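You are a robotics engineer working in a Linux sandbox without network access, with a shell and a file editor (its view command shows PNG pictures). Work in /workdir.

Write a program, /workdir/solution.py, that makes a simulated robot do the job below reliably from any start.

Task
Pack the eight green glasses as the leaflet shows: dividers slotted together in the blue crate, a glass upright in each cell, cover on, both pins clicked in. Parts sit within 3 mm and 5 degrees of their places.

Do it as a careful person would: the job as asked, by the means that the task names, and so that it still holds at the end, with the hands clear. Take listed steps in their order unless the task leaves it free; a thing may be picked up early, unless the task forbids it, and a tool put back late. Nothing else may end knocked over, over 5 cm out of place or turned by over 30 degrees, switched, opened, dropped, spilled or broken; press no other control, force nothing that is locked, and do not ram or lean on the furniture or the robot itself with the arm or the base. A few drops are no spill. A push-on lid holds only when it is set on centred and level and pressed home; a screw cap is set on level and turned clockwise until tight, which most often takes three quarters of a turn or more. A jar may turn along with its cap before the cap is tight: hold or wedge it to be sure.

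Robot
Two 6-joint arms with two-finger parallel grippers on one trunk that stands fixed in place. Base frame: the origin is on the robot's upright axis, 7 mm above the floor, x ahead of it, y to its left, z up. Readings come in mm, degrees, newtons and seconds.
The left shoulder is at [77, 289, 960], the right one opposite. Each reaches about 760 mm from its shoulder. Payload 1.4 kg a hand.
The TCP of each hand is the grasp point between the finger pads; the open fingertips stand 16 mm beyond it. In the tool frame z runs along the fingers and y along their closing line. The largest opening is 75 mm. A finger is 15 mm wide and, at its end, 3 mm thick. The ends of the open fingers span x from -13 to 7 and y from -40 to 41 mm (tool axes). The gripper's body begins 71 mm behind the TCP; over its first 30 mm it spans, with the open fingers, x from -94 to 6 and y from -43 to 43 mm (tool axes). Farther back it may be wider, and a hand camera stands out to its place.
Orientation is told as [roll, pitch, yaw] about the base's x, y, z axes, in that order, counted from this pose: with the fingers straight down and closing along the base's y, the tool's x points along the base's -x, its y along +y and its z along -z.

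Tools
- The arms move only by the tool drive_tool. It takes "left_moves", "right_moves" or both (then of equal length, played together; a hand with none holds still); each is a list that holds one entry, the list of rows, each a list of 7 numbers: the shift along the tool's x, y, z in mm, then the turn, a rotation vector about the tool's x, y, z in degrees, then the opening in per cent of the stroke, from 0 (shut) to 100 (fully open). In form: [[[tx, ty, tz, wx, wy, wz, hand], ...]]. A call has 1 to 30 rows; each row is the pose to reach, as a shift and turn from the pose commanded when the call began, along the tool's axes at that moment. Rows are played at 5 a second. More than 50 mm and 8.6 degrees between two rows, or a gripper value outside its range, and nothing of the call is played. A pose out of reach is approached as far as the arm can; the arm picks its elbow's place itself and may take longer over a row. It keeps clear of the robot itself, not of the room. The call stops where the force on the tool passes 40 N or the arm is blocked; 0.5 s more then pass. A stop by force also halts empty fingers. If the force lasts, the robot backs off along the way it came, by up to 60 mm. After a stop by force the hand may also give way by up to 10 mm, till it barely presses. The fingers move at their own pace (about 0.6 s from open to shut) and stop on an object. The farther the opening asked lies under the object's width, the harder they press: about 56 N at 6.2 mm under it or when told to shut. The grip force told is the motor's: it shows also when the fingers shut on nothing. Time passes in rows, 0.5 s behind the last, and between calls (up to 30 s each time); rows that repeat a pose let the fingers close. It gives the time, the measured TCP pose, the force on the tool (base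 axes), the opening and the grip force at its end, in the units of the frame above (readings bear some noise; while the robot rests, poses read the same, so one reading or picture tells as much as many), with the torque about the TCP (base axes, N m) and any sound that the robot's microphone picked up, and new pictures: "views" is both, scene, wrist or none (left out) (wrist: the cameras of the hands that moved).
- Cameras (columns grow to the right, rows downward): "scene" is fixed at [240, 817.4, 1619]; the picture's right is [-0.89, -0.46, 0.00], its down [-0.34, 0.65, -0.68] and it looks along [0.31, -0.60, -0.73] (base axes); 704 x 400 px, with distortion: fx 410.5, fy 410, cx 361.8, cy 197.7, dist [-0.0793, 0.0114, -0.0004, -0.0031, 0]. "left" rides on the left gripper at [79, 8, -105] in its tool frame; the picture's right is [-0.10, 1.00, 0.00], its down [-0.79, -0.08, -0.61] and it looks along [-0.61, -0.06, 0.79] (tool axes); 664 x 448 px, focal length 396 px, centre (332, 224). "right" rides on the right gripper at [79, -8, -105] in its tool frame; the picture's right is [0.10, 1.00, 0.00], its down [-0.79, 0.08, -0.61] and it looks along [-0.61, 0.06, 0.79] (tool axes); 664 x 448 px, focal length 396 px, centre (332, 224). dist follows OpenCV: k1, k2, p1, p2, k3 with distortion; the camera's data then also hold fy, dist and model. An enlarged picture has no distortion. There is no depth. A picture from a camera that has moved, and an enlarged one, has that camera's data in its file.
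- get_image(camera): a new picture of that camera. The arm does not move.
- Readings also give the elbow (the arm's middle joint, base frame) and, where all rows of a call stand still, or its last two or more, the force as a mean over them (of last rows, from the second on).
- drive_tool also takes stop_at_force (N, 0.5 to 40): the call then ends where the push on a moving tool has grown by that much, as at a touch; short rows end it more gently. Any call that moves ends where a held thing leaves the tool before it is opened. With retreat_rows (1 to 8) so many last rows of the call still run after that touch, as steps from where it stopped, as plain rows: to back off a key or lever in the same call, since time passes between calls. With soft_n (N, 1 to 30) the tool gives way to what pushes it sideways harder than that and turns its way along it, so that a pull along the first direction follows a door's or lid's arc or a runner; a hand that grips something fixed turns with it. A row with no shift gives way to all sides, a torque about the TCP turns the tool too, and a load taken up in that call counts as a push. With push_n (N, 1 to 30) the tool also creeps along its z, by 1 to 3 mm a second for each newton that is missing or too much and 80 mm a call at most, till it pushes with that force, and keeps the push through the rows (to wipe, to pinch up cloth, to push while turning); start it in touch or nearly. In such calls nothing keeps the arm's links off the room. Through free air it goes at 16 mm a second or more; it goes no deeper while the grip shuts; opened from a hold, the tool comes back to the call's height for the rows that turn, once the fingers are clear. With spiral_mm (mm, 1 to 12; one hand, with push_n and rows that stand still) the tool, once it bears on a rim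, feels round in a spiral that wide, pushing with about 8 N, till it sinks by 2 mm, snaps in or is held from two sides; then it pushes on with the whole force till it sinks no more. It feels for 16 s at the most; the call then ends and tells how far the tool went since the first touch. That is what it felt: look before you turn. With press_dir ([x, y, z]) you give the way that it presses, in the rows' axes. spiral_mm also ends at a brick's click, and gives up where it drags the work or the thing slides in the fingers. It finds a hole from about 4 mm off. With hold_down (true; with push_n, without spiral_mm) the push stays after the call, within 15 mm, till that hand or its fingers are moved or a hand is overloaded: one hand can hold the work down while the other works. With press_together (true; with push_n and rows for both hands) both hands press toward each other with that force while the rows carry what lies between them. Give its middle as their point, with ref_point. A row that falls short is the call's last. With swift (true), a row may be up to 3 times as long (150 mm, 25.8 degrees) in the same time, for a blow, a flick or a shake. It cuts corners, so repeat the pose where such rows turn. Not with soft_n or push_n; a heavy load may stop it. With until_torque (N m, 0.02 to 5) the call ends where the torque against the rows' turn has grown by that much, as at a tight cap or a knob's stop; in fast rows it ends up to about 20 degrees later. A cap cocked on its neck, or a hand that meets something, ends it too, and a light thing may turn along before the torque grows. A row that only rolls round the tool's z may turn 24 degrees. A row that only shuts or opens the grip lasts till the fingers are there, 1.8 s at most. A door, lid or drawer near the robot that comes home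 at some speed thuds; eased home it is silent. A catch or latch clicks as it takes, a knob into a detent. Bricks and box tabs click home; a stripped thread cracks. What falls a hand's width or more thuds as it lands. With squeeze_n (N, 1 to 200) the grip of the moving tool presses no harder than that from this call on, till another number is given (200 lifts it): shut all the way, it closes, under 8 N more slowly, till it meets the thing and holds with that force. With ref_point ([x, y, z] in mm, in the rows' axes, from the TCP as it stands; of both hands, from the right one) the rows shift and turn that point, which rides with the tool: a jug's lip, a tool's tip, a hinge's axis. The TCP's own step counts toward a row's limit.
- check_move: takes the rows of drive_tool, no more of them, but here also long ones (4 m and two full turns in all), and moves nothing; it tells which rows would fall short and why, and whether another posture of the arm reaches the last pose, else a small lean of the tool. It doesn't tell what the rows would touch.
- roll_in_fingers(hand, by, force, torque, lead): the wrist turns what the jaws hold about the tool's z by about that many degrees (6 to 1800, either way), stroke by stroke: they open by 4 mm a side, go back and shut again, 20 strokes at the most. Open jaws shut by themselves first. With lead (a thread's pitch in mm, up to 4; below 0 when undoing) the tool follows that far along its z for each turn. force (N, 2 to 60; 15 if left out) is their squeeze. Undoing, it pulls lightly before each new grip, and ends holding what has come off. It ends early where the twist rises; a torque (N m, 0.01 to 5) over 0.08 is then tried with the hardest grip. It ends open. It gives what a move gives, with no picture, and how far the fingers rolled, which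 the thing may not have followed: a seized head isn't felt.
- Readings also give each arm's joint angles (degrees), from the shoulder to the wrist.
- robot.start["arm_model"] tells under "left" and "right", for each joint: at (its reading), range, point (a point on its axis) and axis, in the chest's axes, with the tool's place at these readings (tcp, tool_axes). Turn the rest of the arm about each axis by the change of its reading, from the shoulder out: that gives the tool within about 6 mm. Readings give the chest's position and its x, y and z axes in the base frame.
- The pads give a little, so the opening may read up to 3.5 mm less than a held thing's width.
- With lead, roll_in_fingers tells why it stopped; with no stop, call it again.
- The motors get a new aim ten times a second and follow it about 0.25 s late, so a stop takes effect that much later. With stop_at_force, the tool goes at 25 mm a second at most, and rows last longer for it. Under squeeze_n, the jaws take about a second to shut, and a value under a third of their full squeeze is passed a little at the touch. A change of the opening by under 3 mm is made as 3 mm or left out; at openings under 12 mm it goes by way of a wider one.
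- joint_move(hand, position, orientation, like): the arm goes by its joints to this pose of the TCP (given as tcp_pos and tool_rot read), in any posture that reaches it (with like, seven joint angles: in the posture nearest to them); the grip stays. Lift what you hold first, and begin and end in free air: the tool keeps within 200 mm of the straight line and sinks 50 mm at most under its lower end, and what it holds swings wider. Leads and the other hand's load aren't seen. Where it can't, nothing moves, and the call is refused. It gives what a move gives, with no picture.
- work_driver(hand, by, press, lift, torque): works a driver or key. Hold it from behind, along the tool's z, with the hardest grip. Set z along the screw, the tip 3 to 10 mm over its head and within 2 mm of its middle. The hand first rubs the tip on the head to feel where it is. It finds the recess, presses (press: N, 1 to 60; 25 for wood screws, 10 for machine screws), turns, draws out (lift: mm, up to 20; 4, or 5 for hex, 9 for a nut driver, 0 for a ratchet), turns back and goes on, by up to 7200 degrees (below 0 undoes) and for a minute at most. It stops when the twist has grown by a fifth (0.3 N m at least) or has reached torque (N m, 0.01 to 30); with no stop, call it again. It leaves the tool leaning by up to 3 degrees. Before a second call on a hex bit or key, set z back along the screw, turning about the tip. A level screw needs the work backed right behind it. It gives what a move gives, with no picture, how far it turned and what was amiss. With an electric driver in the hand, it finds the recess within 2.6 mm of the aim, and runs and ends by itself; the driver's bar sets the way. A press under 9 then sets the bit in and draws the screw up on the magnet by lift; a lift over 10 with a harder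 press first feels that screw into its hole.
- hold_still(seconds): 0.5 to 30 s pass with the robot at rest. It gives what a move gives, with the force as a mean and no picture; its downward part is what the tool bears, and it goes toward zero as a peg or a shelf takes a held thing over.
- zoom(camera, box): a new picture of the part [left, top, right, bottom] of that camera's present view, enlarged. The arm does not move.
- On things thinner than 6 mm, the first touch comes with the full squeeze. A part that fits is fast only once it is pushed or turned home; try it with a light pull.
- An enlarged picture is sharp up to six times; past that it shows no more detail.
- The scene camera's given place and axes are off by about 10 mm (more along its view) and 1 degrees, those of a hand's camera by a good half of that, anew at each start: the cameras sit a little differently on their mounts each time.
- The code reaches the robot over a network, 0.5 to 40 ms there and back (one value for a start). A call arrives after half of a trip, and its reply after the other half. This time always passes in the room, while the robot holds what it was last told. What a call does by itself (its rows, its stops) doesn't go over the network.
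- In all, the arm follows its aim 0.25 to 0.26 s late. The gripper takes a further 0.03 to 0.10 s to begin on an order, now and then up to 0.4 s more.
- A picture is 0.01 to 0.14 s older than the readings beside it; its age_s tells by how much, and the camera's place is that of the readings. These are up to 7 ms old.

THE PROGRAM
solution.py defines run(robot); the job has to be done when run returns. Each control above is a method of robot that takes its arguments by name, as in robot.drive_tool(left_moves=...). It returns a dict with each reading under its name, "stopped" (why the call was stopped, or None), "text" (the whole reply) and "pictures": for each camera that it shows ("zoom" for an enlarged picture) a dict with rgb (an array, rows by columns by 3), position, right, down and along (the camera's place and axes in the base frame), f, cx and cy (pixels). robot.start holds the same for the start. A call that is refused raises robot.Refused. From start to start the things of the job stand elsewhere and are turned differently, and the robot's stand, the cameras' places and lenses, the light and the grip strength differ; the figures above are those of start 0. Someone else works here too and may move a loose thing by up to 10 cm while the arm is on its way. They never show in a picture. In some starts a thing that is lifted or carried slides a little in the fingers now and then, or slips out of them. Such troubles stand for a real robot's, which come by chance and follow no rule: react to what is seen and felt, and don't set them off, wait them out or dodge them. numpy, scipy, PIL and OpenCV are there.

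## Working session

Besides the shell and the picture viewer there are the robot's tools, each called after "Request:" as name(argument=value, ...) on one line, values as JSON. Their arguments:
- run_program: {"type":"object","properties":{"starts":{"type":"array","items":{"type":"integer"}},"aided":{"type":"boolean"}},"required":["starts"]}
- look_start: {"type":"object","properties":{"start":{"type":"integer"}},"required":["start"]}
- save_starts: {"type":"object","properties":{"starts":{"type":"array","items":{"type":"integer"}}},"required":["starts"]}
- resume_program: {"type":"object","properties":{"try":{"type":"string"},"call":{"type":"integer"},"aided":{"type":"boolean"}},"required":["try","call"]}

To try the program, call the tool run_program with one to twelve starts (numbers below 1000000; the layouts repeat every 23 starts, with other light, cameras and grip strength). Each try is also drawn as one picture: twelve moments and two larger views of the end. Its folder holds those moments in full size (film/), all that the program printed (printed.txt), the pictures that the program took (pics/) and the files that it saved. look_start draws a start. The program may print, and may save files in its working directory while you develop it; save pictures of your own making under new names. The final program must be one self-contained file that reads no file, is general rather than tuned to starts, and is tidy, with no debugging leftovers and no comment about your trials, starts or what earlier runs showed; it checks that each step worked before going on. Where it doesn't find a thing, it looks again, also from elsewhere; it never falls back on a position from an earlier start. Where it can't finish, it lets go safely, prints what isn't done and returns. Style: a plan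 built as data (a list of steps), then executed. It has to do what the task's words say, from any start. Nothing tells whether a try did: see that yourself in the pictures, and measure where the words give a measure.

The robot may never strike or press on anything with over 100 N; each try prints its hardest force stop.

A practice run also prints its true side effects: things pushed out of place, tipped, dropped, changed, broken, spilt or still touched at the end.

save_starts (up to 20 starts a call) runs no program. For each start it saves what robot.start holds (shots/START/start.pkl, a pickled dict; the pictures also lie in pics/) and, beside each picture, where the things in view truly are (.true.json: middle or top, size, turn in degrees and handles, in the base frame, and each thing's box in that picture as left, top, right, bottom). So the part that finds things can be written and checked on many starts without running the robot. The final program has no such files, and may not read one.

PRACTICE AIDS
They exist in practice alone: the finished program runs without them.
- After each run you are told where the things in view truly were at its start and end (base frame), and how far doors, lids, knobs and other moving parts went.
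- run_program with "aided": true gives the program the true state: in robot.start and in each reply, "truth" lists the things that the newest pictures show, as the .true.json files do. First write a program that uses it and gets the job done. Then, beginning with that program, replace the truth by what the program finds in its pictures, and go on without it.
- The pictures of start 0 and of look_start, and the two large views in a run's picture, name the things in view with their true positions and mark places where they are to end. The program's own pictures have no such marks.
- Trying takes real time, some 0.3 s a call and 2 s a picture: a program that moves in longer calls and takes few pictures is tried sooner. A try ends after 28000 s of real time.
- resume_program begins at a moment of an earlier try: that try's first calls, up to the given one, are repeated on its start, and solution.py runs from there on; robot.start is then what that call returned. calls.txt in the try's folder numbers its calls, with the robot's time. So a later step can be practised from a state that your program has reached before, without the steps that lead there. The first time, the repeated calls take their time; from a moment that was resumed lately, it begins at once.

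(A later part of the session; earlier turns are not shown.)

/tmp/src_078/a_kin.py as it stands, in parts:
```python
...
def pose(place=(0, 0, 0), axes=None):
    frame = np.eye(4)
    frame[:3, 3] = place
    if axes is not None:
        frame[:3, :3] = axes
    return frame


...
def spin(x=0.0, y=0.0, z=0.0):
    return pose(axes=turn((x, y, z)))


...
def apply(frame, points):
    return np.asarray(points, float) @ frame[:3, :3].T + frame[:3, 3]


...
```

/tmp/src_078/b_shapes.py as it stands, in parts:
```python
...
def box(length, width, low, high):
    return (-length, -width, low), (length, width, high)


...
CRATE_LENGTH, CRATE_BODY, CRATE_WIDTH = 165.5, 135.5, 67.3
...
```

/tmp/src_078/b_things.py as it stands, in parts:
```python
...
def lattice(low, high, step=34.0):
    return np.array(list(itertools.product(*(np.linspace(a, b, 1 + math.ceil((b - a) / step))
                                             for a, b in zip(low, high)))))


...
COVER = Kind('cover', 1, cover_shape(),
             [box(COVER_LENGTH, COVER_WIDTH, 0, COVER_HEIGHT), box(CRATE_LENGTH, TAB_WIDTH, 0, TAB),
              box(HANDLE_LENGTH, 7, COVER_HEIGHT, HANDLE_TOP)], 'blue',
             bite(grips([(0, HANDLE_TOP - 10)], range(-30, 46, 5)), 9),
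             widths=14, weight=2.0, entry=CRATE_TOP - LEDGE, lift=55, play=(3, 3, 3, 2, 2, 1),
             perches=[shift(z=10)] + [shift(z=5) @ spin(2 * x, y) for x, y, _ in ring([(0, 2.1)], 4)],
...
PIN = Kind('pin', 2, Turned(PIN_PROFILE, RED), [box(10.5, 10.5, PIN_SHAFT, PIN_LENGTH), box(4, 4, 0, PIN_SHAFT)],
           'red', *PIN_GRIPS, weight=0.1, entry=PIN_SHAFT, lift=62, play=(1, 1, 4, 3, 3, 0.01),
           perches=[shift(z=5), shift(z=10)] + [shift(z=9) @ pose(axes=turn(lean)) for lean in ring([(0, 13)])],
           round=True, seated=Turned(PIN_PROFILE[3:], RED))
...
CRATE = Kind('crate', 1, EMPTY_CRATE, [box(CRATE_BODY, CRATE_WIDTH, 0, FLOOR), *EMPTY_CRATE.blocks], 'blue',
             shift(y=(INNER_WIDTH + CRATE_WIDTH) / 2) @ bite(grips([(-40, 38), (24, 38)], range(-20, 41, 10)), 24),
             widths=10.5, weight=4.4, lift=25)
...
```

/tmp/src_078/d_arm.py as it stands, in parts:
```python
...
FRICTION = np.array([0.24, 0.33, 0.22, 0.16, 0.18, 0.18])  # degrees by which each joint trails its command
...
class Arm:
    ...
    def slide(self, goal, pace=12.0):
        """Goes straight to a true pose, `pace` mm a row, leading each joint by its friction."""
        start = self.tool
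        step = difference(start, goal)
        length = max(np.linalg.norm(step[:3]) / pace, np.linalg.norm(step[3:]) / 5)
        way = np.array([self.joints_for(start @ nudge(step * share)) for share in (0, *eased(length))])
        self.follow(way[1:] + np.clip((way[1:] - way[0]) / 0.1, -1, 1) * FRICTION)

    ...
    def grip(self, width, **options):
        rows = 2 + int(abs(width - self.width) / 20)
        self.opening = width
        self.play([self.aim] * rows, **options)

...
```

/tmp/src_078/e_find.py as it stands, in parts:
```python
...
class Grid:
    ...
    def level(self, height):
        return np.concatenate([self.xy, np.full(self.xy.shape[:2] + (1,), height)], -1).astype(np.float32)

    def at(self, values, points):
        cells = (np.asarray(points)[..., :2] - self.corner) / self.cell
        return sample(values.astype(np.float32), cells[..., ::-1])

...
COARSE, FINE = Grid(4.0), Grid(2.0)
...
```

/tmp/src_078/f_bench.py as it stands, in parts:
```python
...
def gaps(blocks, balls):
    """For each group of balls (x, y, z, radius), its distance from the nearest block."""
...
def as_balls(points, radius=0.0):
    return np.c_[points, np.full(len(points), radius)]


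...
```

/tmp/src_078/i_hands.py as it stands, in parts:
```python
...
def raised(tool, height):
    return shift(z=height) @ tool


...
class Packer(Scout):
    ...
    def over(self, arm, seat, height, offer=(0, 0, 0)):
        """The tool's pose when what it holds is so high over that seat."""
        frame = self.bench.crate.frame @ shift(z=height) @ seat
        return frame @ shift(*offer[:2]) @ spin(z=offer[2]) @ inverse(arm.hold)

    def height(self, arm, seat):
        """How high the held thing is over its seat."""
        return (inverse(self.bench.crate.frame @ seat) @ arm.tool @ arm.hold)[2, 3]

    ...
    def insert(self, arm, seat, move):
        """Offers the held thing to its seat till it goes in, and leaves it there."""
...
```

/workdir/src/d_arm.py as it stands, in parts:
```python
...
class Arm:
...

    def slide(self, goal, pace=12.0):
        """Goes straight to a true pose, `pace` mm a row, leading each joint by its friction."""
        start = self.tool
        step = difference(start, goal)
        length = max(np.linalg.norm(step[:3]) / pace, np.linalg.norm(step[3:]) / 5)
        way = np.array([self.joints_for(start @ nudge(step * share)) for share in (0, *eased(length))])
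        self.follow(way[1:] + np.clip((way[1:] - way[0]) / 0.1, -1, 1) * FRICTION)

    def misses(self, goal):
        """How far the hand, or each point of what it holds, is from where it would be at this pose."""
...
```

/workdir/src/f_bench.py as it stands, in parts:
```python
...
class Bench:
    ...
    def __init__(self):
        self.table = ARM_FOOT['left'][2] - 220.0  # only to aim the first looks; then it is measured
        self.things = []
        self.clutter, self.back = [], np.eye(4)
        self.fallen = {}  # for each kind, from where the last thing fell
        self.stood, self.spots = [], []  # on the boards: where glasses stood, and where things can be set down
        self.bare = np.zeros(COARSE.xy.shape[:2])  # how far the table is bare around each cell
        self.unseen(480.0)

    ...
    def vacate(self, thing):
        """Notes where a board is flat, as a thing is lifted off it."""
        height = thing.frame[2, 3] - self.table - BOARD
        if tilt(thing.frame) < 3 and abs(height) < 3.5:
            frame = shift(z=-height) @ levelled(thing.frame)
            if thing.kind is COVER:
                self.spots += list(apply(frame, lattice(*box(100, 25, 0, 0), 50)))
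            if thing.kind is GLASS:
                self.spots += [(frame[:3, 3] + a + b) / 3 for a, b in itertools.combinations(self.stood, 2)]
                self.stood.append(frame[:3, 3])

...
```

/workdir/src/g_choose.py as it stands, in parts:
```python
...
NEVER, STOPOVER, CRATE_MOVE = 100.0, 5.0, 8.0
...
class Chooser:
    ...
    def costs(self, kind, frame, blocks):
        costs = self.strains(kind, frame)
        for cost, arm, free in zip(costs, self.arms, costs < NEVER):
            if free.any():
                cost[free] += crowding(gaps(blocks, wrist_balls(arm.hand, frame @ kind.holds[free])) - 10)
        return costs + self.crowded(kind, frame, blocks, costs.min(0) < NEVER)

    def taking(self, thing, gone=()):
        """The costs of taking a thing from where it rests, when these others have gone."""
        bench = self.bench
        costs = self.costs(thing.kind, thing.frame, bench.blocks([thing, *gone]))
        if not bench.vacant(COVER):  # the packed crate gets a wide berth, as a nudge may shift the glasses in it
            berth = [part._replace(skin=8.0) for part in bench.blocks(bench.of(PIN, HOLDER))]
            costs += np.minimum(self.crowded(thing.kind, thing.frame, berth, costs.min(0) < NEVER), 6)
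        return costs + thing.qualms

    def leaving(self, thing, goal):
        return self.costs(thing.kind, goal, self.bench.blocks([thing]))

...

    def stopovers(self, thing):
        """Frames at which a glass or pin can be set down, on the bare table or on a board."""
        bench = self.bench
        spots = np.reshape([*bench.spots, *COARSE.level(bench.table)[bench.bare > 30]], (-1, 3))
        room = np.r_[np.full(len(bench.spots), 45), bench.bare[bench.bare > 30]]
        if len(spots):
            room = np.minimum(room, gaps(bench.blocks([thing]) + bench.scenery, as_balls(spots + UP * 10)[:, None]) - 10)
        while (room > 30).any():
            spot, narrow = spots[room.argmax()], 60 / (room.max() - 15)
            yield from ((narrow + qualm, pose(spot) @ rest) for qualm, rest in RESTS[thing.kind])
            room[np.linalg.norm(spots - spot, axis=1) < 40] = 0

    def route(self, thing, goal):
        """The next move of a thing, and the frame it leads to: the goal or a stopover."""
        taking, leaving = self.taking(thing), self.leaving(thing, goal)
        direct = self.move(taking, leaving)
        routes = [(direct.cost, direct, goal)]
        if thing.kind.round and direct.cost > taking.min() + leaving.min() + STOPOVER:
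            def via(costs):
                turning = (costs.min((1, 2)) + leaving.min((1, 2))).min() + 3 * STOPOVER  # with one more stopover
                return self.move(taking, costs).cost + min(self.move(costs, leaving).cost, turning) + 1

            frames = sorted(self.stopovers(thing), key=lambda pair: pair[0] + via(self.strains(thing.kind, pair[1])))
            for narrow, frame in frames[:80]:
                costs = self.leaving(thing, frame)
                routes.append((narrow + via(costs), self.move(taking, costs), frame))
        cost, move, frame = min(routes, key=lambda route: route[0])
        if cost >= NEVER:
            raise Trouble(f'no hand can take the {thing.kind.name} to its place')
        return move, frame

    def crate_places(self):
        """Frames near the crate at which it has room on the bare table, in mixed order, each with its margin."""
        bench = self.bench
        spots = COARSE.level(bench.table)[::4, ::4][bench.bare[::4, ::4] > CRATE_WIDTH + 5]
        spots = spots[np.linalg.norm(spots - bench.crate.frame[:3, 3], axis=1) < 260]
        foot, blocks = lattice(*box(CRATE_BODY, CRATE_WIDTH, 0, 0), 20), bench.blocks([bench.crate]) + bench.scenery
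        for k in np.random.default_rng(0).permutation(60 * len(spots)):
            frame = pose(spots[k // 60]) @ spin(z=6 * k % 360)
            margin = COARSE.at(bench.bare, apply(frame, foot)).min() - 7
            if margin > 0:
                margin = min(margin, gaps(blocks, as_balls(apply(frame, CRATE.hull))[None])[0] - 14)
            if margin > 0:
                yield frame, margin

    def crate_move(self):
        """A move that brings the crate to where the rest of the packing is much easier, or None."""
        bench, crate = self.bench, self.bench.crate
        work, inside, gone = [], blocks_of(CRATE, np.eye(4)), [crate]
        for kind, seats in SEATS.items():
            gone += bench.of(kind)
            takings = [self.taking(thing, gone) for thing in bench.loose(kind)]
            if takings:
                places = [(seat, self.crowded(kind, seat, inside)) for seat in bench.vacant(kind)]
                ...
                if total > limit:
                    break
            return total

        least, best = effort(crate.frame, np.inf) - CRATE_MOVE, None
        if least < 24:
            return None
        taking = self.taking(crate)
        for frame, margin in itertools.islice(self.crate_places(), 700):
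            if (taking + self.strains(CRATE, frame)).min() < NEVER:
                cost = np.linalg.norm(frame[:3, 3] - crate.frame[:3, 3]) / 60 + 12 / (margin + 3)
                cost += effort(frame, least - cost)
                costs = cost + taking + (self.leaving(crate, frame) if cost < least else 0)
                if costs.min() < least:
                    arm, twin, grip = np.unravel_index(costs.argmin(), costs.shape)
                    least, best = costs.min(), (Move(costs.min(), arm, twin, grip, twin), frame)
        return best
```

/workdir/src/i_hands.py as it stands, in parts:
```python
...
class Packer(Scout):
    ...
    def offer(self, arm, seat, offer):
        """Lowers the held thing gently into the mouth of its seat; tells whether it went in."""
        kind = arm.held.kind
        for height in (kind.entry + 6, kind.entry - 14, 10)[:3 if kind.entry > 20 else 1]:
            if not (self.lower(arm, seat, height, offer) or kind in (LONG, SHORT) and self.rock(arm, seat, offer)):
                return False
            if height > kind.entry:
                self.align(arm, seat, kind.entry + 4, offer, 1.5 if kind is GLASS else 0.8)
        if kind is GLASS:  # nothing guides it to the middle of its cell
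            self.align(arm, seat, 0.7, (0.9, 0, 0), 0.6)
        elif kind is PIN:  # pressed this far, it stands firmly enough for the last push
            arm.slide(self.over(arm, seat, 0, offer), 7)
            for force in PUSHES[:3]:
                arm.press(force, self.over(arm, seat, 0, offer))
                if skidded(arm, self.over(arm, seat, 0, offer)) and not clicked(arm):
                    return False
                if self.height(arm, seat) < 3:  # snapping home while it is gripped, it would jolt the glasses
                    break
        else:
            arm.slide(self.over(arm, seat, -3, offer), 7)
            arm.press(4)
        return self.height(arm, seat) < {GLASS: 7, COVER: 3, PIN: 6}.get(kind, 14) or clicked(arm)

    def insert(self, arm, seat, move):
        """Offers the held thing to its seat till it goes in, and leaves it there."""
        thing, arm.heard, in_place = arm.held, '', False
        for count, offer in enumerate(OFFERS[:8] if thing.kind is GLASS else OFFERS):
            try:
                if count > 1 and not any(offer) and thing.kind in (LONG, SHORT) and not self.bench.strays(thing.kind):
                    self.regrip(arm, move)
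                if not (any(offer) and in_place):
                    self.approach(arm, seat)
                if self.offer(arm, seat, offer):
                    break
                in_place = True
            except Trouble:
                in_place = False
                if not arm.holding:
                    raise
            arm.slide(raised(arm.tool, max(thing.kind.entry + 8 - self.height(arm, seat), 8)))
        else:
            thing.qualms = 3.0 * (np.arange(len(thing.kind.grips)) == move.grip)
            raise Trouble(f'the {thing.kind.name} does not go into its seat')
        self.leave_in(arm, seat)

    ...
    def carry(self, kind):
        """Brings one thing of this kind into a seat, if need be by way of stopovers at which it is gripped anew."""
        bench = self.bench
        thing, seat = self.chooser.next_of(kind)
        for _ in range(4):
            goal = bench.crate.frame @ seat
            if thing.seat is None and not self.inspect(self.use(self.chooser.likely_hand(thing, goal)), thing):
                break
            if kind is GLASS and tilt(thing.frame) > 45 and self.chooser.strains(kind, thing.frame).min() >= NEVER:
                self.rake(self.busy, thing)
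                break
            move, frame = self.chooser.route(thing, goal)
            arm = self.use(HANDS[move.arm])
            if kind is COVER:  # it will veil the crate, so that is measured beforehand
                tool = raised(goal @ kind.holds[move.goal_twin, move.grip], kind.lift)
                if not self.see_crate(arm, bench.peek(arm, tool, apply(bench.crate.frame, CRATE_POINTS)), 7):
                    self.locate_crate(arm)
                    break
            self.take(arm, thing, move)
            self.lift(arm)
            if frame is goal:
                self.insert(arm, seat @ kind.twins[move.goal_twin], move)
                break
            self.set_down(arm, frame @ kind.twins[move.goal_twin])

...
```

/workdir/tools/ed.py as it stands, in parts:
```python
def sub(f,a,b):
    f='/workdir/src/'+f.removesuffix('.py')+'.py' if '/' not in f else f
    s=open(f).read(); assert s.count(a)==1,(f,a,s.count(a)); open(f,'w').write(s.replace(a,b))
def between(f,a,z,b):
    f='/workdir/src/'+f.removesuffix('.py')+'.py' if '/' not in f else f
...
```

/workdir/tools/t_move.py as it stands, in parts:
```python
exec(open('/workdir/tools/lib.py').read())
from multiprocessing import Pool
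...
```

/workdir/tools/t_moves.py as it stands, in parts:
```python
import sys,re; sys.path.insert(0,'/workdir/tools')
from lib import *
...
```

```bash
cd /workdir && cat src/b_things.py; cat tools/ed.py; cat build.sh
```

```text
# ---------------------------------------------------------------- kinds of things

SPARE = 7.0  # how much wider than the thing the fingers open where room is short


def grips(places, leans):
    """Tool poses on a thing: at these (x, z) places, closing along its y and leaning camera-down about that line."""
    return np.array([shift(x, 0, z) @ spin(y=-lean) @ pose(axes=FINGERS_DOWN) for x, z in places for lean in leans])


def bite(tools, depth):
    """The same grips, drawn back till the fingertips reach `depth` under each place."""
    lowest = (tools[:, 2, :3] @ FINGER_BACK.T).min(1)
    return np.array([tool @ shift(z=(depth + low) / -tool[2, 2]) for tool, low in zip(tools, lowest)])


def ring(levels, count=8):
    return np.concatenate([circle(UP * z, radius, 1, ANY, count).points for z, radius in levels])


def lattice(low, high, step=34.0):
    return np.array(list(itertools.product(*(np.linspace(a, b, 1 + math.ceil((b - a) / step))
                                             for a, b in zip(low, high)))))


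@dataclass(eq=False)
class Kind:
    """What a sort of thing looks like, how much room it takes and how it is handled."""
    name: str
    count: int
    shape: object
    bulk: list
    colour: str
    grips: object = ()
    widths: object = 0.0  # between the fingers, for each grip
    qualms: object = 0.0  # how much worse than the best each grip is
    weight: float = 0.0
    entry: float = 0.0  # how far over its seat it meets the seat's rim
    lift: float = 0.0  # how far it goes straight up and down
    aside: float = 0.0  # how far from its plane a camera has to be to see it well
    play: tuple = (2.5, 2.5, 1, 0.7, 0.7, 0.7)  # how it can be shifted and turned in its seat
    perches: tuple = ()  # how it can be stuck over its seat
    leeway: float = 2.3  # how far it may be seen off its seat before it is put in anew
    shares: tuple = (0.45, 0.85)  # of its edges that must show in the hand for it to be seen, and to be seen well
    round: bool = False
    seated: object = None  # what shows of it in its seat, where that is not all of it
    opaque: object = None  # the corners of what can't be seen through, where that is not all of it

    def __post_init__(self):
        self.hull = np.concatenate([ring([(low[2], high[0]), (high[2], high[0])], 12) if self.round
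                                    else lattice(low, high) for low, high in self.bulk])
        self.opaque = self.hull if self.opaque is None else self.opaque
        self.seated = self.seated or self.shape
        self.middle = (self.hull.min(0) + self.hull.max(0)) / 2
        self.twins = np.array([spin(z=angle) for angle in range(0, 360, 10 if self.round else 180)])
        self.holds = self.twins[:, None] @ np.reshape(self.grips, (-1, 4, 4))
        self.widths, self.qualms = (np.broadcast_to(values, len(self.grips)) for values in (self.widths, self.qualms))

    def centred(self, frame):
        """What shows of a thing that is turned like this frame, as a shape about its middle."""
        return placed(GLASS_PATCH if self is GLASS and tilt(frame) > 35 else self.shape, pose(-self.middle))


def divider(name, count, half, slots, slots_up, offsets):
    places = [(x, DIVIDER_HEIGHT - 8) for x in offsets]
    deep, shallow = (bite(grips(places, range(-30, 41, 5)), depth) for depth in (14, 8))
    tools = np.r_[deep, shallow]
    qualms = 0.2 * (tools[:, 0, 3] / 30) ** 2 + np.repeat([0, 0.7], len(deep))
    return Kind(name, count, divider_shape(half, slots, slots_up), [box(half, 1.5, 0, DIVIDER_HEIGHT)], 'yellow', tools,
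                widths=3, qualms=qualms, weight=half / 300, entry=CRATE_TOP - FLOOR, lift=66, aside=64,
                play=(0.3, 0.6, 3, 0.1, 2, 0.4), perches=[shift(z=height) for height in (5, 12, 20, 28)],
                seated=divider_top(half))


def round_grips(depth, *groups):
    """Grips, widths and qualms from groups of them; the fingertips reach `depth` beyond the thing's axis."""
    rows = ((tool @ shift(1.3, 0, depth - 16), *rest) for tools, *rest in groups for tool in tools)
    return map(np.array, zip(*rows))


def endwise(length, off_axis):
    return [shift(z=length / 2) @ spin(x=way) @ shift(z=-off_axis) for way in (90, -90)], length


ACROSS = (75, 90, 105, -75, -90, -105)
GLASS_GRIPS = round_grips(
    12.5, (grips([(0, GLASS_HEIGHT - 8)], range(-55, 81, 5)), 48.5, 0),
    # for a glass that has fallen over:
    (grips([(0, 20)], ACROSS), 46, 2), (grips([(0, 46)], ACROSS), 48, 2),
    (grips([(0, 12)], (130, 139, 150, -130)), 45.4, 2), (*endwise(GLASS_HEIGHT, 16), 3),
    (grips([(-5, 3)], (138,)), 45, 8), (grips([(5, 63)], (-38,)), 48.5, 8))
PIN_GRIPS = round_grips(
    6.5, (grips([(0, 29)], (15, 30, 40, 46, 50, 55, 60, 125, -125, *ACROSS)), 21, 0),
    (grips([(0, 39)], (-56, -62, -68)), 21, 0), (grips([(0, 39)], (-45, -50)), 21, 0.5),
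    (grips([(0, 29)], (0, -15)), 21, 0.8),  # the head hides the tip from the camera
    # for a pin that lies hemmed in or stands on its head:
    (grips([(0, 19), (0, 39)], ACROSS), 20.5, 1.5), (*endwise(PIN_LENGTH, 0), 2),
    (grips([(0, 7)], (*ACROSS[3:], 125, 135, -135, -145)), 7.9, 2))
PIN_TOUCHES = np.concatenate([  # the shut fingers' lowest corner bears on the middle of the head
    grips([(0, PIN_LENGTH)], [lean]) @ shift(-np.clip(lean / 2, -5, 5), 0, -16) for lean in range(-35, 56, 5)])

LONG = divider('long divider', 1, LONG_HALF, (PITCH, 0, -PITCH), True, (-38, -28, 26, 36))
SHORT = divider('short divider', 3, SHORT_HALF, (0,), False, (-36, -28, -20))
GLASS = Kind('glass', 8, glass_shape, [box(GLASS_RADIUS, GLASS_RADIUS, 0, GLASS_HEIGHT)], 'green', *GLASS_GRIPS,
             weight=1.6, entry=CRATE_TOP - FLOOR, lift=85, play=(4, 4, 0.2, 0.2, 0.2, 0.01), round=True,
             leeway=1.9, shares=(0.6, 0.6), seated=lambda eye: GLASS_RIM)
COVER = Kind('cover', 1, cover_shape(),
             [box(COVER_LENGTH, COVER_WIDTH, 0, COVER_HEIGHT), box(CRATE_LENGTH, TAB_WIDTH, 0, TAB),
              box(HANDLE_LENGTH, 7, COVER_HEIGHT, HANDLE_TOP)], 'blue',
             bite(grips([(0, HANDLE_TOP - 10)], range(-30, 46, 5)), 9),
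             widths=14, weight=2.0, entry=CRATE_TOP - LEDGE, lift=55, play=(3, 3, 3, 2, 2, 1),
             perches=[shift(z=10)] + [shift(z=5) @ spin(2 * x, y) for x, y, _ in ring([(0, 2.1)], 4)],
             opaque=corners(*box(HANDLE_LENGTH, 7, COVER_HEIGHT, HANDLE_TOP)))
PIN = Kind('pin', 2, Turned(PIN_PROFILE, RED), [box(10.5, 10.5, PIN_SHAFT, PIN_LENGTH), box(4, 4, 0, PIN_SHAFT)],
           'red', *PIN_GRIPS, weight=0.1, entry=PIN_SHAFT, lift=62, play=(1, 1, 4, 3, 3, 0.01),
           perches=[shift(z=5), shift(z=10)] + [shift(z=9) @ pose(axes=turn(lean)) for lean in ring([(0, 13)])],
           round=True, seated=Turned(PIN_PROFILE[3:], RED))
PIN_HEAD = Kind('pin', 0, PIN.shape, PIN.bulk, 'red', PIN_TOUCHES, widths=-SPARE, lift=30, round=True)
CRATE = Kind('crate', 1, EMPTY_CRATE, [box(CRATE_BODY, CRATE_WIDTH, 0, FLOOR), *EMPTY_CRATE.blocks], 'blue',
             shift(y=(INNER_WIDTH + CRATE_WIDTH) / 2) @ bite(grips([(-40, 38), (24, 38)], range(-20, 41, 10)), 24),
             widths=10.5, weight=4.4, lift=25)
HOLDER = Kind('pin holder', 1, holder_shape(), [box(*HOLDER_SIZE[:2], 0, HOLDER_SIZE[2])], 'white')
SEATS = {  # where the parts go, in the crate's frame
    LONG: [shift(z=FLOOR)],
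    SHORT: [shift(k * PITCH, 0, FLOOR) @ spin(z=90) for k in (-1, 0, 1)],
    GLASS: [shift(x, y, FLOOR) for x in (-96, -32, 32, 96) for y in (-30, 30)],
    COVER: [shift(z=LEDGE)],
    PIN: [shift(x, 0, LEDGE + TAB - PIN_SHAFT) for x in (-HOLE, HOLE)],
}


class Thing:
    def __init__(self, kind, frame):
        if kind.round:
            frame = frame @ spin(z=math.degrees(math.atan2(frame[2, 1], frame[2, 0])))  # its y is level
        self.kind, self.frame = kind, frame
        self.seat = None  # its pose in the crate's frame, once it is there
        self.leeway = kind.leeway
        self.clicked = False
        self.looks = 0  # each close look at it is from another side
        self.qualms = 0.0  # about the ways of taking it that have failed

    @property
    def middle(self):
        return apply(self.frame, self.kind.middle)

    @property
    def hull(self):
        return apply(self.frame, self.kind.hull)

    def best_side(self, place):
        """The direction from which it is best seen by an arm that stands at this place."""
        return UP + self.frame[:3, 1] * np.sign(self.frame[:3, 1] @ (place - self.middle)) * self.kind.aside / 120

    def shun(self, hold):
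        alike = np.linalg.norm((self.kind.holds - hold) * [1, 1, 1, 0.04], axis=(2, 3)) < 0.7
        self.qualms = self.qualms + 1.5 * alike

    def is_at(self, other):
        return self.kind is other.kind and np.linalg.norm(self.middle - other.middle) < 18

    def is_in(self, seat):
        return self.seat is not None and np.allclose(self.seat[:3, 3], seat[:3, 3])

    def contains(self, point):
        size = np.maximum(self.kind.hull.max(0) - self.kind.middle, 14) * 1.1
        return (abs(apply(inverse(self.frame), point) - self.kind.middle) < size).all()
def sub(f,a,b):
    f='/workdir/src/'+f.removesuffix('.py')+'.py' if '/' not in f else f
    s=open(f).read(); assert s.count(a)==1,(f,a,s.count(a)); open(f,'w').write(s.replace(a,b))
def between(f,a,z,b):
    f='/workdir/src/'+f.removesuffix('.py')+'.py' if '/' not in f else f
    s=open(f).read(); assert s.count(a)==1,(f,a,s.count(a)); i=s.index(a); j=s.index(z,i+1) if z else len(s); open(f,'w').write(s[:i]+b+s[j:])
#!/bin/bash
# build.sh [extra files]: concatenates the sources into solution.py
cd /workdir; (for f in $(LC_ALL=C ls src/*.py); do cat $f; echo; done; cat /dev/null "$@") > solution.py; python -m py_compile solution.py && wc -l solution.py
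```

```bash
cd /workdir && cat src/e_find.py; grep -n "548\|550" runs/080_start185/out.txt | head; tail -60 runs/080_start185/out.txt | cut -c1-220
```

```text
# ---------------------------------------------------------------- finding things

class Grid:
    """Level cells over the reach of the arms."""

    def __init__(self, cell):
        self.cell, self.corner = cell, np.array([100.0, -900.0])
        self.xy = np.stack(np.meshgrid(np.arange(100, 920, cell), np.arange(-900, 900, cell), indexing='ij'), -1)

    def level(self, height):
        return np.concatenate([self.xy, np.full(self.xy.shape[:2] + (1,), height)], -1).astype(np.float32)

    def at(self, values, points):
        cells = (np.asarray(points)[..., :2] - self.corner) / self.cell
        return sample(values.astype(np.float32), cells[..., ::-1])

    def flatten(self, picture, image, height):
        """The image as it would lie on a level plane, and where that plane is seen."""
        local = inverse(picture.eye)
        lens = np.array([[picture.focal, 0, picture.centre[0]], [0, picture.focal, picture.centre[1]], [0, 0, 1]])
        warp = lens @ np.c_[local[:3, 1] * self.cell, local[:3, 0] * self.cell, apply(local, [*self.corner, height])]
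        flat, seen = (cv2.warpPerspective(np.float32(source), warp, self.xy.shape[1::-1],
                                          flags=cv2.WARP_INVERSE_MAP | cv2.INTER_LINEAR)
                      for source in (image, picture.clear))
        seen *= apply(local, self.level(height))[..., 2] > 0
        return flat * seen, seen


COARSE, FINE = Grid(4.0), Grid(2.0)


def best_fit(fits, enough):
    """The best of these fits, or the first that is good enough."""
    best = None
    for found in fits:
        if best is None or found.share > best.share:
            best = found
        if best.share > enough:
            break
    return best


def find_crate(picture, table, shape, slack):
    """The best fit of the crate, which is pale in glare; `slack` is how many degrees the camera may be off."""
    return fit_crate(picture, 'blue', table, shape, slack) or fit_crate(picture, 'pale blue', table, shape, slack)


def fit_crate(picture, colour, table, shape, slack):
    blue, seen = COARSE.flatten(picture, mask(picture, colour), table + 30)
    votes = blue - 0.4 * seen
    spots = np.stack(np.meshgrid(*[np.arange(-50, 51) * COARSE.cell] * 2, indexing='ij'), -1)
    guesses = []
    for yaw in range(0, 180, 6):
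        beyond = (abs(spots @ turn((0, 0, yaw))[:2, :2]) - [CRATE_LENGTH, CRATE_WIDTH]).max(-1)
        score = cv2.filter2D(votes, -1, np.float32(2 * (beyond < 0)) - (beyond < 16), borderType=cv2.BORDER_CONSTANT)
        best = np.unravel_index(score.argmax(), score.shape)
        guesses.append((score[best], shift(*COARSE.xy[best], table) @ spin(z=yaw)))
    score, guess = max(guesses, key=lambda pair: pair[0])
    if score < 400:
        return None
    toward = unit(picture.eye[:3, 3] - guess[:3, 3])
    freedom = (40, 40, 40, slack, slack, 10)
    starts = (pose(nearer * toward) @ guess @ shift(along) @ spin(z=yaw)
              for yaw, nearer, along in itertools.product((0, -5, 5), (0, -22, 22), (0, -18, 18)))
    found = best_fit((fit([picture], shape, guess, freedom, (20, 14, 10, 7, 5, 3.5, 2.5, 2.5), start)
                      for start in starts), 0.86)
    return found if found.share > 0.72 and found.count > 90 else None


def footprint(picture, image, heights):
    """The cells over which the image is set at all these heights, as far as they are seen."""
    layers = [FINE.flatten(picture, image, height) for height in heights]
    return (np.all([(flat > 0.5) | (seen < 0.9) for flat, seen in layers], 0)
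            & (np.sum([flat > 0.5 for flat, _ in layers], 0) > len(heights) / 2)).astype(np.uint8)


def patches(cells, least):
    """Middle, heading, length and width of each patch of at least this many cells."""
    count, labels, sizes, _ = cv2.connectedComponentsWithStats(cells)
    for label in range(1, count):
        if sizes[label, cv2.CC_STAT_AREA] >= least:
            middle, (a, b), angle = cv2.minAreaRect(np.float32(FINE.xy[labels == label]))
            yield np.array(middle), angle if a > b else angle + 90, max(a, b), min(a, b)


def find_dividers(kind, picture, table):
    yellow = cv2.dilate(mask(picture, 'yellow'), np.ones((3, 3)))
    cells = cv2.dilate(footprint(picture, yellow, table + BOARD + np.array([12, 24, 36])), np.ones((5, 5)))
    length = 2 * kind.hull[:, 0].max()
    for middle, yaw, seen, _ in patches(cells, 120):
        if 0.55 * length < seen < length + 45:
            guess = shift(*middle, table + BOARD) @ spin(z=yaw)
            yield best_fit((fit([picture], kind.shape, guess @ shift(side * (seen - 8 - length) / 2),
                                (10, 8, 3, 1.5, 0.7, 4)) for side in (0, -1, 1)), 0.85)


def find_covers(kind, picture, table, rolls=(0,), pitches=(0,)):
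    cells = footprint(picture, mask(picture, 'blue'), table + BOARD + np.array([47, 53, 59]))
    turns = [spin(z=yaw) for yaw in (0, -5, 5)] + [spin(y=pitch) @ spin(x=roll) for pitch in pitches for roll in rolls][1:]
    for middle, yaw, length, width in patches(cells, 60):
        if 45 < length < 100 and width < 36:
            handle = shift(*middle, table + BOARD + 53) @ spin(z=yaw)
            found = best_fit((fit([picture], placed(kind.shape, shift(z=-53)), handle @ off, (8, 8, 6, 4, 3, 6),
                                  (16, 11, 7, 4, 2.5)) for off in turns), 0.8)
            yield found._replace(frame=found.frame @ shift(z=-53))


def find_glasses(kind, picture, table):
    outlines, _ = cv2.findContours(cv2.morphologyEx(mask(picture, 'green'), cv2.MORPH_CLOSE, np.ones((9, 9))),
                                   cv2.RETR_EXTERNAL, cv2.CHAIN_APPROX_SIMPLE)
    green = cv2.drawContours(np.zeros_like(picture.clear), outlines, -1, 1, -1)
    tint = picture.colours(np.stack(np.meshgrid(*map(np.arange, green.shape[::-1])), -1))[..., 3]
    ridge = cv2.GaussianBlur(np.clip(cv2.morphologyEx(cv2.GaussianBlur(tint, (0, 0), 0.8), cv2.MORPH_TOPHAT,
                                                      np.ones((7, 7))) / 14 - 0.3, 0, 1), (0, 0), 1.5)
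    depth = cv2.GaussianBlur(cv2.distanceTransform(footprint(picture, green, table + np.array([20, 40, 60])),
                                                   cv2.DIST_L2, 5), (0, 0), 1.5) * FINE.cell
    leans = [shift(z=33 + lift) for lift in (BOARD, 0)]
    leans += [shift(z=38) @ spin(z=way) @ spin(y=lean) for lean in (11, 22) for way in range(0, 360, 30)]
    leans = np.array(leans) @ shift(z=-33)
    rims, bodies = (np.array([apply(lean, points) for lean in leans]) for points in (GLASS_RIM.points, ring([(10, 15)])))
    for cell in np.argwhere((depth > 10) & (depth >= ndimage.maximum_filter(depth, 19))):
        feet = lattice(*box(20, 20, 0, 0), 2) + [*FINE.xy[tuple(cell)], table]
        score = sum(weight * sample(image, picture.project(points + feet[:, None, None])).mean(2)
                    for weight, image, points in ((1, ridge, rims), (0.2, green, bodies)))
        picks = [score[:, :2].max(0).argmax(), *2 + np.argsort(-score[:, 2:].max(0))]
        fits = ((k > 1, fit([picture], kind.shape, pose(feet[score[:, k].argmax()]) @ leans[k],
                            (7, 7, 3, 8, 8, 1) if k > 1 else (5, 5, 4, 1, 1, 1), (6, 4, 2.5, 2.5))) for k in picks)
        yield best_fit((found._replace(share=found.share - 0.03 * leaning) for leaning, found in fits), 0.8)


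PIN_CORE = ring([(2, 2), (9, 2), (40, 9)])


def find_pins(kind, picture, table):
    red = cv2.morphologyEx(mask(picture, 'red'), cv2.MORPH_OPEN, np.ones((3, 3))) * picture.clear
    count, _, sizes, centres = cv2.connectedComponentsWithStats(red)
    for area, ray in zip(sizes[1:, cv2.CC_STAT_AREA], picture.rays(centres[1:])):
        def place(height):
            return picture.eye[:3, 3] + ray * (table + height - picture.eye[2, 3]) / ray[2]

        scale = picture.focal / np.linalg.norm(place(20) - picture.eye[:3, 3])
        if ray[2] < -0.3 and 200 < area / scale ** 2 < 1500:
            lying = [pose(place(15)) @ spin(z=way) @ spin(y=87) for way in range(0, 360, 12)]
            lying.sort(key=lambda guess: -sample(red, picture.project(apply(guess @ shift(z=-27), PIN_CORE))).mean())
            guesses = [(guess, (4, 5, 5, 10, 2, 1), [spin(y=slant) for slant in (-18, 18, 31)]) for guess in lying[:2]]
            guesses.append((pose(place(37)), (5, 5, 1.2, 2, 2, 1), []))  # in its holder
            guesses.append((pose(place(17)) @ spin(y=180), (5, 5, 3, 2, 2, 1), []))  # on its head
            found = best_fit((refit(picture, placed(kind.shape, shift(z=-27)), guess, 5, *rest, 0.16)
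                              for guess, *rest in guesses), 0.95)
            yield found._replace(frame=found.frame @ shift(z=-27))


def find_holders(kind, picture, table):
    """The holder shows by its two holes, each of them dark or with a pin standing in it that hides some edges."""
    bright, seen = FINE.flatten(picture, cv2.log(cv2.GaussianBlur(as_float(picture).max(-1), (0, 0), 1) + 10),
                                table + BOARD + HOLDER_SIZE[2])
    dark = cv2.morphologyEx(bright, cv2.MORPH_BLACKHAT, np.ones((8, 8))) * (seen > 0.99) > 0.3
    holes = [(middle, -0.15) for middle, _, length, width in patches(np.uint8(dark), 6) if length < 12 and width > 3.5]
    holes += [(pin.frame[:2, 3], 0.1) for pin in find(PIN, [picture], table) if tilt(pin.frame) < 20]
    for (a, credit_a), (b, credit_b) in itertools.combinations(holes, 2):
        if abs(np.linalg.norm(b - a) - 2 * HOLDER_HOLE) < 5:
            guess = shift(*(a + b) / 2, table + BOARD) @ spin(z=math.degrees(math.atan2(*(b - a)[::-1])))
            found = fit([picture], kind.shape, guess, (3, 3, 2, 1, 1, 3), (5, 3, 2.5))
            yield found._replace(share=found.share + credit_a + credit_b)


FINDERS = {LONG: find_dividers, SHORT: find_dividers, COVER: find_covers, GLASS: find_glasses, PIN: find_pins,
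           HOLDER: find_holders}


def stances(kind):
    """Ways in which a fallen thing may rest, by slant and heading, and how unusual each slant is."""
    if kind.round:
        slants = [(spin(y=lean), lean not in (0, 87, 180)) for lean in (0, 25, 45, 60, 75, 87, 100, 120, 150, 180)]
    else:
        slants = [(spin(y=pitch) @ spin(x=roll), bool(pitch) + bool(roll % 90))
                  for pitch in (0, 10, 22, 40) for roll in range(0, 360 if pitch else 181, 15)]
    ways = np.array([spin(z=way) for way in range(0, 360, 10 if kind.round else 4)])
    return np.array([ways @ slant for slant, _ in slants]), np.array([[odd] for _, odd in slants])


def match_outline(kind, picture, table, outline):
    """The frames of the thing's middle at which it best fills this outline."""
    turns, odd = stances(kind)
    points = kind.hull if kind.round else corners(*kind.bulk[0])
    points = (points - kind.middle) @ turns[..., :3, :3].swapaxes(2, 3)
    ways, eye = circle(0, 1, 1, ANY, 16).points[:, :2].T, picture.eye[:3, 3]
    extent = (outline @ ways).max(0)
    costs, places = [], []
    for level in (0, BOARD, 22, 36, 49, 63, 77):
        pixels = np.tile(ways @ extent / 8, turns.shape[:2] + (1,))
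        for _ in range(2):
            rays = picture.rays(pixels)
            place = eye + rays * (table + level - points[..., 2:].min(2) - eye[2]) / np.minimum(rays[..., 2:], -0.2)
            lack = extent - (picture.project(points + place[:, :, None]) @ ways).max(2)
            pixels += lack @ ways.T / 8
        costs.append(np.mean(np.where(lack > 0, lack, -0.5 * lack), -1) * (1 + 0.15 * odd) + 0.3 * odd)
        places.append(place)
    levels, costs = np.argmin(costs, 0), np.min(costs, 0)
    picks = [(slant, costs[slant].argmin() - back) for slant in np.argsort(costs.min(1))[:8]
             for back in (0, turns.shape[1] // 2)]
    return [pose(places[levels[pick]][pick]) @ turns[pick] for pick in picks]


def find_fallen(kind, picture, table):
    """Finds a thing also where it has fallen over or rests on something."""
    slants = [(0, 14, -14, 28, -28, 42, -42), (0, 8, -8, 16, -16)] if kind is COVER else []
    for level in (0, -BOARD, 20, 40, 66) if kind in (GLASS, COVER) else (0,):
        yield from FINDERS[kind](kind, picture, table + level, *slants)
    patch = cv2.morphologyEx(mask(picture, kind.colour) * picture.clear, cv2.MORPH_OPEN, np.ones((3, 3)))
    outlines, _ = cv2.findContours(cv2.morphologyEx(patch, cv2.MORPH_CLOSE, np.ones((19, 19))),
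                                   cv2.RETR_EXTERNAL, cv2.CHAIN_APPROX_SIMPLE)
    for outline in sorted(outlines, key=cv2.contourArea)[-4:]:
        if cv2.contourArea(outline) > 400 and kind is not COVER:
            found = best_fit((refit(picture, kind.centred(guess), guess, 5, (5, 5, 5, 5, 5, 5))
                              for guess in match_outline(kind, picture, table, outline[:, 0])), 0.97)
            yield found._replace(frame=found.frame @ pose(-kind.middle), share=found.share - 0.08)


def find(kind, pictures, table, known=(), finder=None):
    """The things of this kind that the pictures show within reach besides the known ones, the surest first."""
    scored = []
    for picture in pictures:
        for found in (finder or FINDERS[kind])(kind, picture, table):
            seen = picture.sees(apply(found.frame, kind.hull)).mean()
            away = np.hypot(*found.frame[:2, 3] - ARM_FOOT[nearest_hand(found.frame[:, 3])][:2])
            if found.share > 0.55 and found.count > 24 and seen > 0.45 and away < 780:
                scored.append((found.share + 0.5 * seen, found.frame))
    things = [thing for thing in known if FINDERS.get(thing.kind) is FINDERS[kind]]
    for _, frame in sorted(scored, key=lambda pair: -pair[0]):
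        thing = Thing(kind, frame)
        if not any(other.contains(thing.middle) for other in things):
            things.append(thing)
    return [thing for thing in things if thing not in known]
24:[108 198s p41] TAKE left long divider [548.9 256.7 773. ] tilt 0 lean 25 cost 1.7 grip 26
334:[493 719s p154] TAKE right glass [ 535.2 -548.4  785.7] tilt 0 lean 20 cost 1.4 grip 15
381:[548 798s p170] CARRY cover 1 call 548 cpu 46
382:[550 800s p171] ROUTE call 550 cpu 46
[503 733s p157]   fit see_held 0.66 37 [-3.9 -0.2 -2.2 -1.3  0.   0.6]
[503 733s p157] see_held -> width 47.4 true-est [1.2 3.1 0.6] yaw -15.1 tilt 2/1.6
[505 738s p158]   fit see_held 0.69 38 [ 1.5  0.3 -2.   0.2 -0.2 -0.3]
[505 738s p158] see_held -> width 47.1 true-est [-1.6  1.3  0.4] yaw -13.1 tilt 1/0.8
[505 738s p158]   fit see_crate 0.91 126 [ 0.7 -0.5  0.7 -0.2  0.1 -0.1]
[509 742s p159]   fit see_held 0.69 38 [ 0.3 -0.1 -0.4 -0.1 -0.3  0.1]
[509 742s p159] see_held -> width 47.1 true-est [0.1 1.2 0.5] yaw -13.0 tilt 1/1.2
[509 742s p159]   fit see_crate 0.91 152 [-0.5 -0.  -0.7 -0.   0.  -0.1]
[513 745s p160]   fit see_held 0.70 38 [ 0.1  0.1 -0.2  0.1 -0.  -0.1]
[513 745s p160] see_held -> width 47.1 true-est [-0.   0.6 -0.1] yaw -12.9 tilt 0/0.5
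[513 745s p160]   fit see_crate 0.91 157 [ 0.1 -0.2  0.4  0.   0.  -0. ]
[516 748s p161]   fit see_held 0.70 38 [ 0.1  0.  -0.1 -0.   0.6 -0. ]
[516 748s p161] see_held -> width 47.1 true-est [ 0.5  0.4 -0.2] yaw -13.0 tilt 0/0.4
[516 748s p161]   fit see_crate 0.89 117 [ 0.1 -0.1 -0.2 -0.  -0.   0. ]
[521 752s p162]   fit see_held 0.54 29 [ 0.3  0.  -0.5 -0.4  0.6  0.1]
[521 752s p162] see_held -> width 47.1 true-est [ 0.5  0.2 -0.1] yaw -12.9 tilt 0/0.3
[521 752s p162]   fit see_crate 0.90 114 [ 0.2 -0.1 -0.   0.1 -0.  -0.1]
[521 752s p162] offer -> True (0, 0, 0) 1.0
[526 759s p163]   fit see_crate 0.91 339 [-1.3  1.2 -0.1  0.   0.1  0.2]
[526 759s p163]   fit seat_seen 0.77 37 [ 0.6 -0.5  0.   0.   0.   0. ]
[526 759s p163] insert -> TRUE [array([-0.2, -0.8,  0. ,  0. ])]
[526 759s p163] LOCATE_CRATE right
[528 761s p164]   fit see_crate 0.91 479 [ 0.2  0.1  0.   0.2 -0.   0. ]
[528 761s p164] locate_crate -> [ 414.5 -137.3  744.1] 46.62986887056157
[528 761s p164]   fit seat_seen 0.73 35 [ 0.4 -0.1  0.   0.   0.  -0. ]
[528 761s p164]   fit seat_seen 0.83 40 [0.3 0.3 0.  0.  0.  0. ]
[528 761s p164]   fit seat_seen 0.56 27 [-0.1 -0.5  0.  -0.   0.   0. ]
[528 761s p164]   fit seat_seen 0.62 30 [ 0.1  0.4  0.   0.  -0.   0. ]
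[528 761s p164]   fit seat_seen 0.67 32 [ 0.5 -0.5  0.   0.  -0.  -0. ]
[528 761s p164]   fit seat_seen 0.71 34 [ 0.7 -0.8  0.   0.   0.   0. ]
[528 761s p164]   fit seat_seen 0.69 24 [-0.2  0.1 -0.   0.   0.  -0. ]
[528 761s p164]   fit seat_seen 0.79 38 [ 0.3 -0.1  0.   0.   0.   0. ]
[528 761s p164] CARRY cover 1 call 528 cpu 46
[530 764s p165] ROUTE call 530 cpu 46
[532 768s p166]   fit see_crate 0.72 299 [ 0.9 -0.5  1.  -0.2 -0.1 -0. ]
[532 768s p166] TAKE right cover [521.7 111.2 785.4] tilt 0 lean 40 cost 2.9 grip 14
[534 772s p167]   fit see_thing 0.93 179 [ 0.3 -0.1 -0.1  0.3  0.4 -0.1]
[538 776s p168]   fit see_thing 0.82 136 [ 0.1 -0.2  0.5 -0.1 -0.1 -0. ]
[539 778s p168] take -> width 13.6 lag [-0.1  0.5 -0.1  0.1 -0.3 -0.1]
[541 780s p169]   fit see_held 0.73 95 [-0.8 -0.2 -1.   0.3 -0.1  0.3]
[541 780s p169] see_held -> width 13.6 true-est [-3.2  0.4 -3.2] yaw 0.7 tilt 0/0.2
[542 782s p169] TEXT drive_tool stopped in row 4 (right hand): the held thing left the tool; the commanded pose is now the measured one stopped in row 4 (right hand): the held thing left the tool; the commanded pose is n
the right arm was stopped: stopped in row 4 (right hand): the held thing left the tool; the commanded pose is now the measured one
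[548 798s p170] CARRY cover 1 call 548 cpu 46
[550 800s p171] ROUTE call 550 cpu 46
no hand can take the cover to its place
[551 801s p171] CARRY cover 1 call 551 cpu 46
[553 802s p172] ROUTE call 553 cpu 47
no hand can take the cover to its place
[554 804s p172] CARRY cover 1 call 554 cpu 47
[556 806s p173] ROUTE call 556 cpu 47
no hand can take the cover to its place
[557 807s p173] CARRY cover 1 call 557 cpu 47
[559 809s p174] ROUTE call 559 cpu 47
no hand can take the cover to its place
[560 810s p174] CARRY cover 1 call 560 cpu 47
[562 812s p175] ROUTE call 562 cpu 47
no hand can take the cover to its place
Not done: put the cover on; click both pins in
[564 817s p175] cpu 47
```

```bash
cd /workdir && rm -rf /tmp/src_080 && cp -r src /tmp/src_080 && cat > /tmp/e.py <<'EOF'
import sys; sys.path.insert(0,'/workdir/tools')
from ed import *
sub('f_bench','''        self.stood, self.spots = [], []  # on the boards: where glasses stood, and where things can be set down
''','''        self.stood, self.lain = [], []  # on the boards: where glasses stood, and the frames in which the cover lay
        self.spots = []  # where small things can be set down on the boards
''')
sub('f_bench','''                self.spots += list(apply(frame, lattice(*box(100, 25, 0, 0), 50)))
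''','''                self.spots += list(apply(frame, lattice(*box(100, 25, 0, 0), 50)))
                self.lain.append(frame)
''')
between('g_choose','    def crate_places(self):','    def crate_move(self):','')
between('g_choose','    def stopovers(self, thing):','        bench = self.bench\n        spots = np.reshape','''    def wide_places(self, thing):
        """Frames near the crate or its cover at which it has room on the bare table, in mixed order, with their costs."""
        bench = self.bench
        spots = COARSE.level(bench.table)[::4, ::4][bench.bare[::4, ::4] > CRATE_WIDTH + 5]
        spots = spots[np.linalg.norm(spots - thing.frame[:3, 3], axis=1) < 260]
        foot = lattice(*box(CRATE_BODY if thing.kind is CRATE else CRATE_LENGTH, CRATE_WIDTH, 0, 0), 20)
        blocks = bench.blocks([thing]) + bench.scenery
        for k in np.random.default_rng(0).permutation(60 * len(spots)):
            frame = pose(spots[k // 60]) @ spin(z=6 * k % 360)
            margin = COARSE.at(bench.bare, apply(frame, foot)).min() - 7
            if margin > 0:
                margin = min(margin, gaps(blocks, as_balls(apply(frame, thing.kind.hull))[None])[0] - 14)
            if margin > 0:
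                yield 12 / (margin + 3), frame

    def small_places(self, thing):
        """Frames at which a glass or pin can be set down, on the bare table or on a board, with their costs."""
''')
sub('g_choose','''    def route(self, thing, goal):''','''    def stopovers(self, thing):
        if thing.kind is COVER:
            return [(0, frame) for frame in self.bench.lain] + list(itertools.islice(self.wide_places(thing), 400))
        return list(self.small_places(thing)) if thing.kind.round else []

    def route(self, thing, goal):''')
sub('g_choose','''        if thing.kind.round and direct.cost > taking.min() + leaving.min() + STOPOVER:
''','''        if direct.cost >= (taking.min() + leaving.min() + STOPOVER if thing.kind.round else NEVER):
''')
sub('g_choose','''        for frame, margin in itertools.islice(self.crate_places(), 700):''','''        for narrow, frame in itertools.islice(self.wide_places(crate), 700):''')
sub('g_choose','''/ 60 + 12 / (margin + 3)''','''/ 60 + narrow''')
sub('i_hands','''            if kind is COVER:  # it will veil''','''            if kind is COVER and frame is goal:  # it will veil''')
EOF
python3 /tmp/e.py && grep -rn "crate_places" src tools exp | head
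cat > exp/r185.py <<'EOF'
RESUME=[('080_start185',548)]
EOF
./build.sh exp/dev.py exp/r185.py; grep -n "^548\|^549\|^547" runs/080_start185/calls.txt | cut -c1-150; head -3 runs/080_start185/calls.txt | cut -c1-200
```

```text
tools/t_move.py:7:    k=len(list(itertools.islice(C.crate_places(),700))); m=C.crate_move(); F=B.crate.frame
2536 solution.py
547:547 797.8 s drive_tool
548:548 797.8 s get_image
549:549 799.5 s drive_tool
1 0.8 s joint_move
2 5.3 s drive_tool
3 6.0 s joint_move
```

```bash
cd /workdir && cat > /tmp/e.py <<'EOF'
import sys; sys.path.insert(0,'/workdir/tools')
from ed import *
sub('i_hands','''        elif kind is PIN:  # pressed this far, it stands firmly enough for the last push
            arm.slide(self.over(arm, seat, 0, offer), 7)
''','''        elif kind is PIN:  # pressed this far, it stands firmly enough for the last push
            arm.grip(0, squeeze_n=14)  # lightly held, it can line itself up with the hole
            arm.slide(self.over(arm, seat, 0, offer), 7)
''')
sub('i_hands','''            arm.slide(raised(arm.tool, max(thing.kind.entry + 8 - self.height(arm, seat), 8)))
''','''            arm.slide(raised(arm.tool, max(thing.kind.entry + 8 - self.height(arm, seat), 8)), squeeze_n=200)
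''')
sub('d_arm','''    def slide(self, goal, pace=12.0):''','''    def slide(self, goal, pace=12.0, **options):''')
sub('d_arm','''-1, 1) * FRICTION)

    def misses''','''-1, 1) * FRICTION, **options)

    def misses''')
EOF
python3 /tmp/e.py && sed -i 's/C.crate_places()/C.wide_places(B.crate)/' tools/t_move.py && ./build.sh exp/dev.py exp/r185.py; cat exp/e152.py | head -60
```

```text
2537 solution.py

def experiment(robot):
    import os
    D=pickle.load(open('/workdir/runs/073_start152/dev.pkl','rb')); rng=np.random.default_rng(int.from_bytes(os.urandom(4),'big'))
    Q=open('/workdir/exp/queue.txt').read().split(); n=len([d for d in os.listdir('/workdir/runs') if int(d[:3])>91]); sq=int(Q[(n-1)%len(Q)])
    def G(): return [np.array(t['centre'][:2]) for t in robot.get_image(camera='scene')['truth'] if 'dessert' in t['name'] and 'board' not in t['name']]
    G0=G(); out=[]
    for i in range(677,684):
        name,kw,_=D['calls'][i]; time.sleep(rng.uniform(0,.1)); h='left' if 'left_moves' in kw else 'right'
        r=getattr(robot,name)(**kw,**({'squeeze_n':sq} if i==677 else {}))
        out.append('%d:%.1f,%.0f,%.0fN,%.0f%s'%(i+1,r[h+'_tcp_pos'][2],r[h+'_ft_force'][2],r[h+'_gripper_force'],max(min(np.linalg.norm(a-b) for b in G0) for a in G()),'*'*('snap' in r['text'])))
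    print('SQ',sq,*out); sys.stdout.flush(); print('SQ',sq,*out,file=sys.__stdout__)
```

Request:
resume_program(try="080_start185", call=548, aided=true)

```text
start 185: the program ran to its end; ended at 829 s after 27 calls; force stops 0; side effects: none; picture: runs/098_start185/film.png
truly, at the start (base frame, mm): blue glass crate middle [477.0, -85.0, 767.0], turned 0.0 degrees; long divider middle [543.0, 263.0, 772.0], turned -7.0 degrees; short divider middle [622.0, 296.0, 772.0], turned -7.0 degrees; short divider middle [473.0, 313.0, 772.0], turned -7.0 degrees; short divider middle [553.0, 346.0, 772.0], turned -7.0 degrees; green dessert glass middle [560.0, -362.0, 785.0], turned -97.0 degrees; green dessert glass middle [584.0, -269.0, 777.0], turned 145.0 degrees; green dessert glass middle [536.0, -539.0, 785.0], turned 131.0 degrees; green dessert glass middle [461.0, -257.0, 777.0], turned 115.0 degrees; green dessert glass middle [482.0, -379.0, 785.0], turned -119.0 degrees; green dessert glass middle [451.0, -517.0, 785.0], turned -2.0 degrees; green dessert glass middle [401.0, -343.0, 785.0], turned -97.0 degrees; green dessert glass middle [392.0, -423.0, 785.0], turned -97.0 degrees; clear crate cover middle [517.0, 118.0, 785.0], turned 5.0 degrees; red locking pin middle [316.0, -344.0, 755.0], turned 169.0 degrees; red locking pin middle [276.0, -366.0, 754.0], turned 137.0 degrees
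truly, at the end (base frame, mm): blue glass crate middle [413.0, -131.0, 767.0], turned 47.0 degrees; long divider middle [413.0, -131.0, 768.0], turned 47.0 degrees; short divider middle [370.0, -178.0, 768.0], turned -43.0 degrees; short divider middle [457.0, -84.0, 768.0], turned -43.0 degrees; short divider middle [413.0, -131.0, 768.0], turned -43.0 degrees; green dessert glass middle [457.0, -128.0, 781.0], turned -86.0 degrees; green dessert glass middle [501.0, -82.0, 781.0], turned 140.0 degrees; green dessert glass middle [457.0, -41.0, 781.0], turned 164.0 degrees; green dessert glass middle [369.0, -133.0, 781.0], turned -167.0 degrees; green dessert glass middle [326.0, -180.0, 781.0], turned -22.0 degrees; green dessert glass middle [413.0, -86.0, 781.0], turned 23.0 degrees; green dessert glass middle [414.0, -175.0, 781.0], turned -96.0 degrees; green dessert glass middle [369.0, -221.0, 781.0], turned -170.0 degrees; clear crate cover middle [523.0, 108.0, 798.0], turned 7.0 degrees; red locking pin middle [316.0, -344.0, 755.0], turned 169.0 degrees; red locking pin middle [276.0, -366.0, 754.0], turned 137.0 degrees
```

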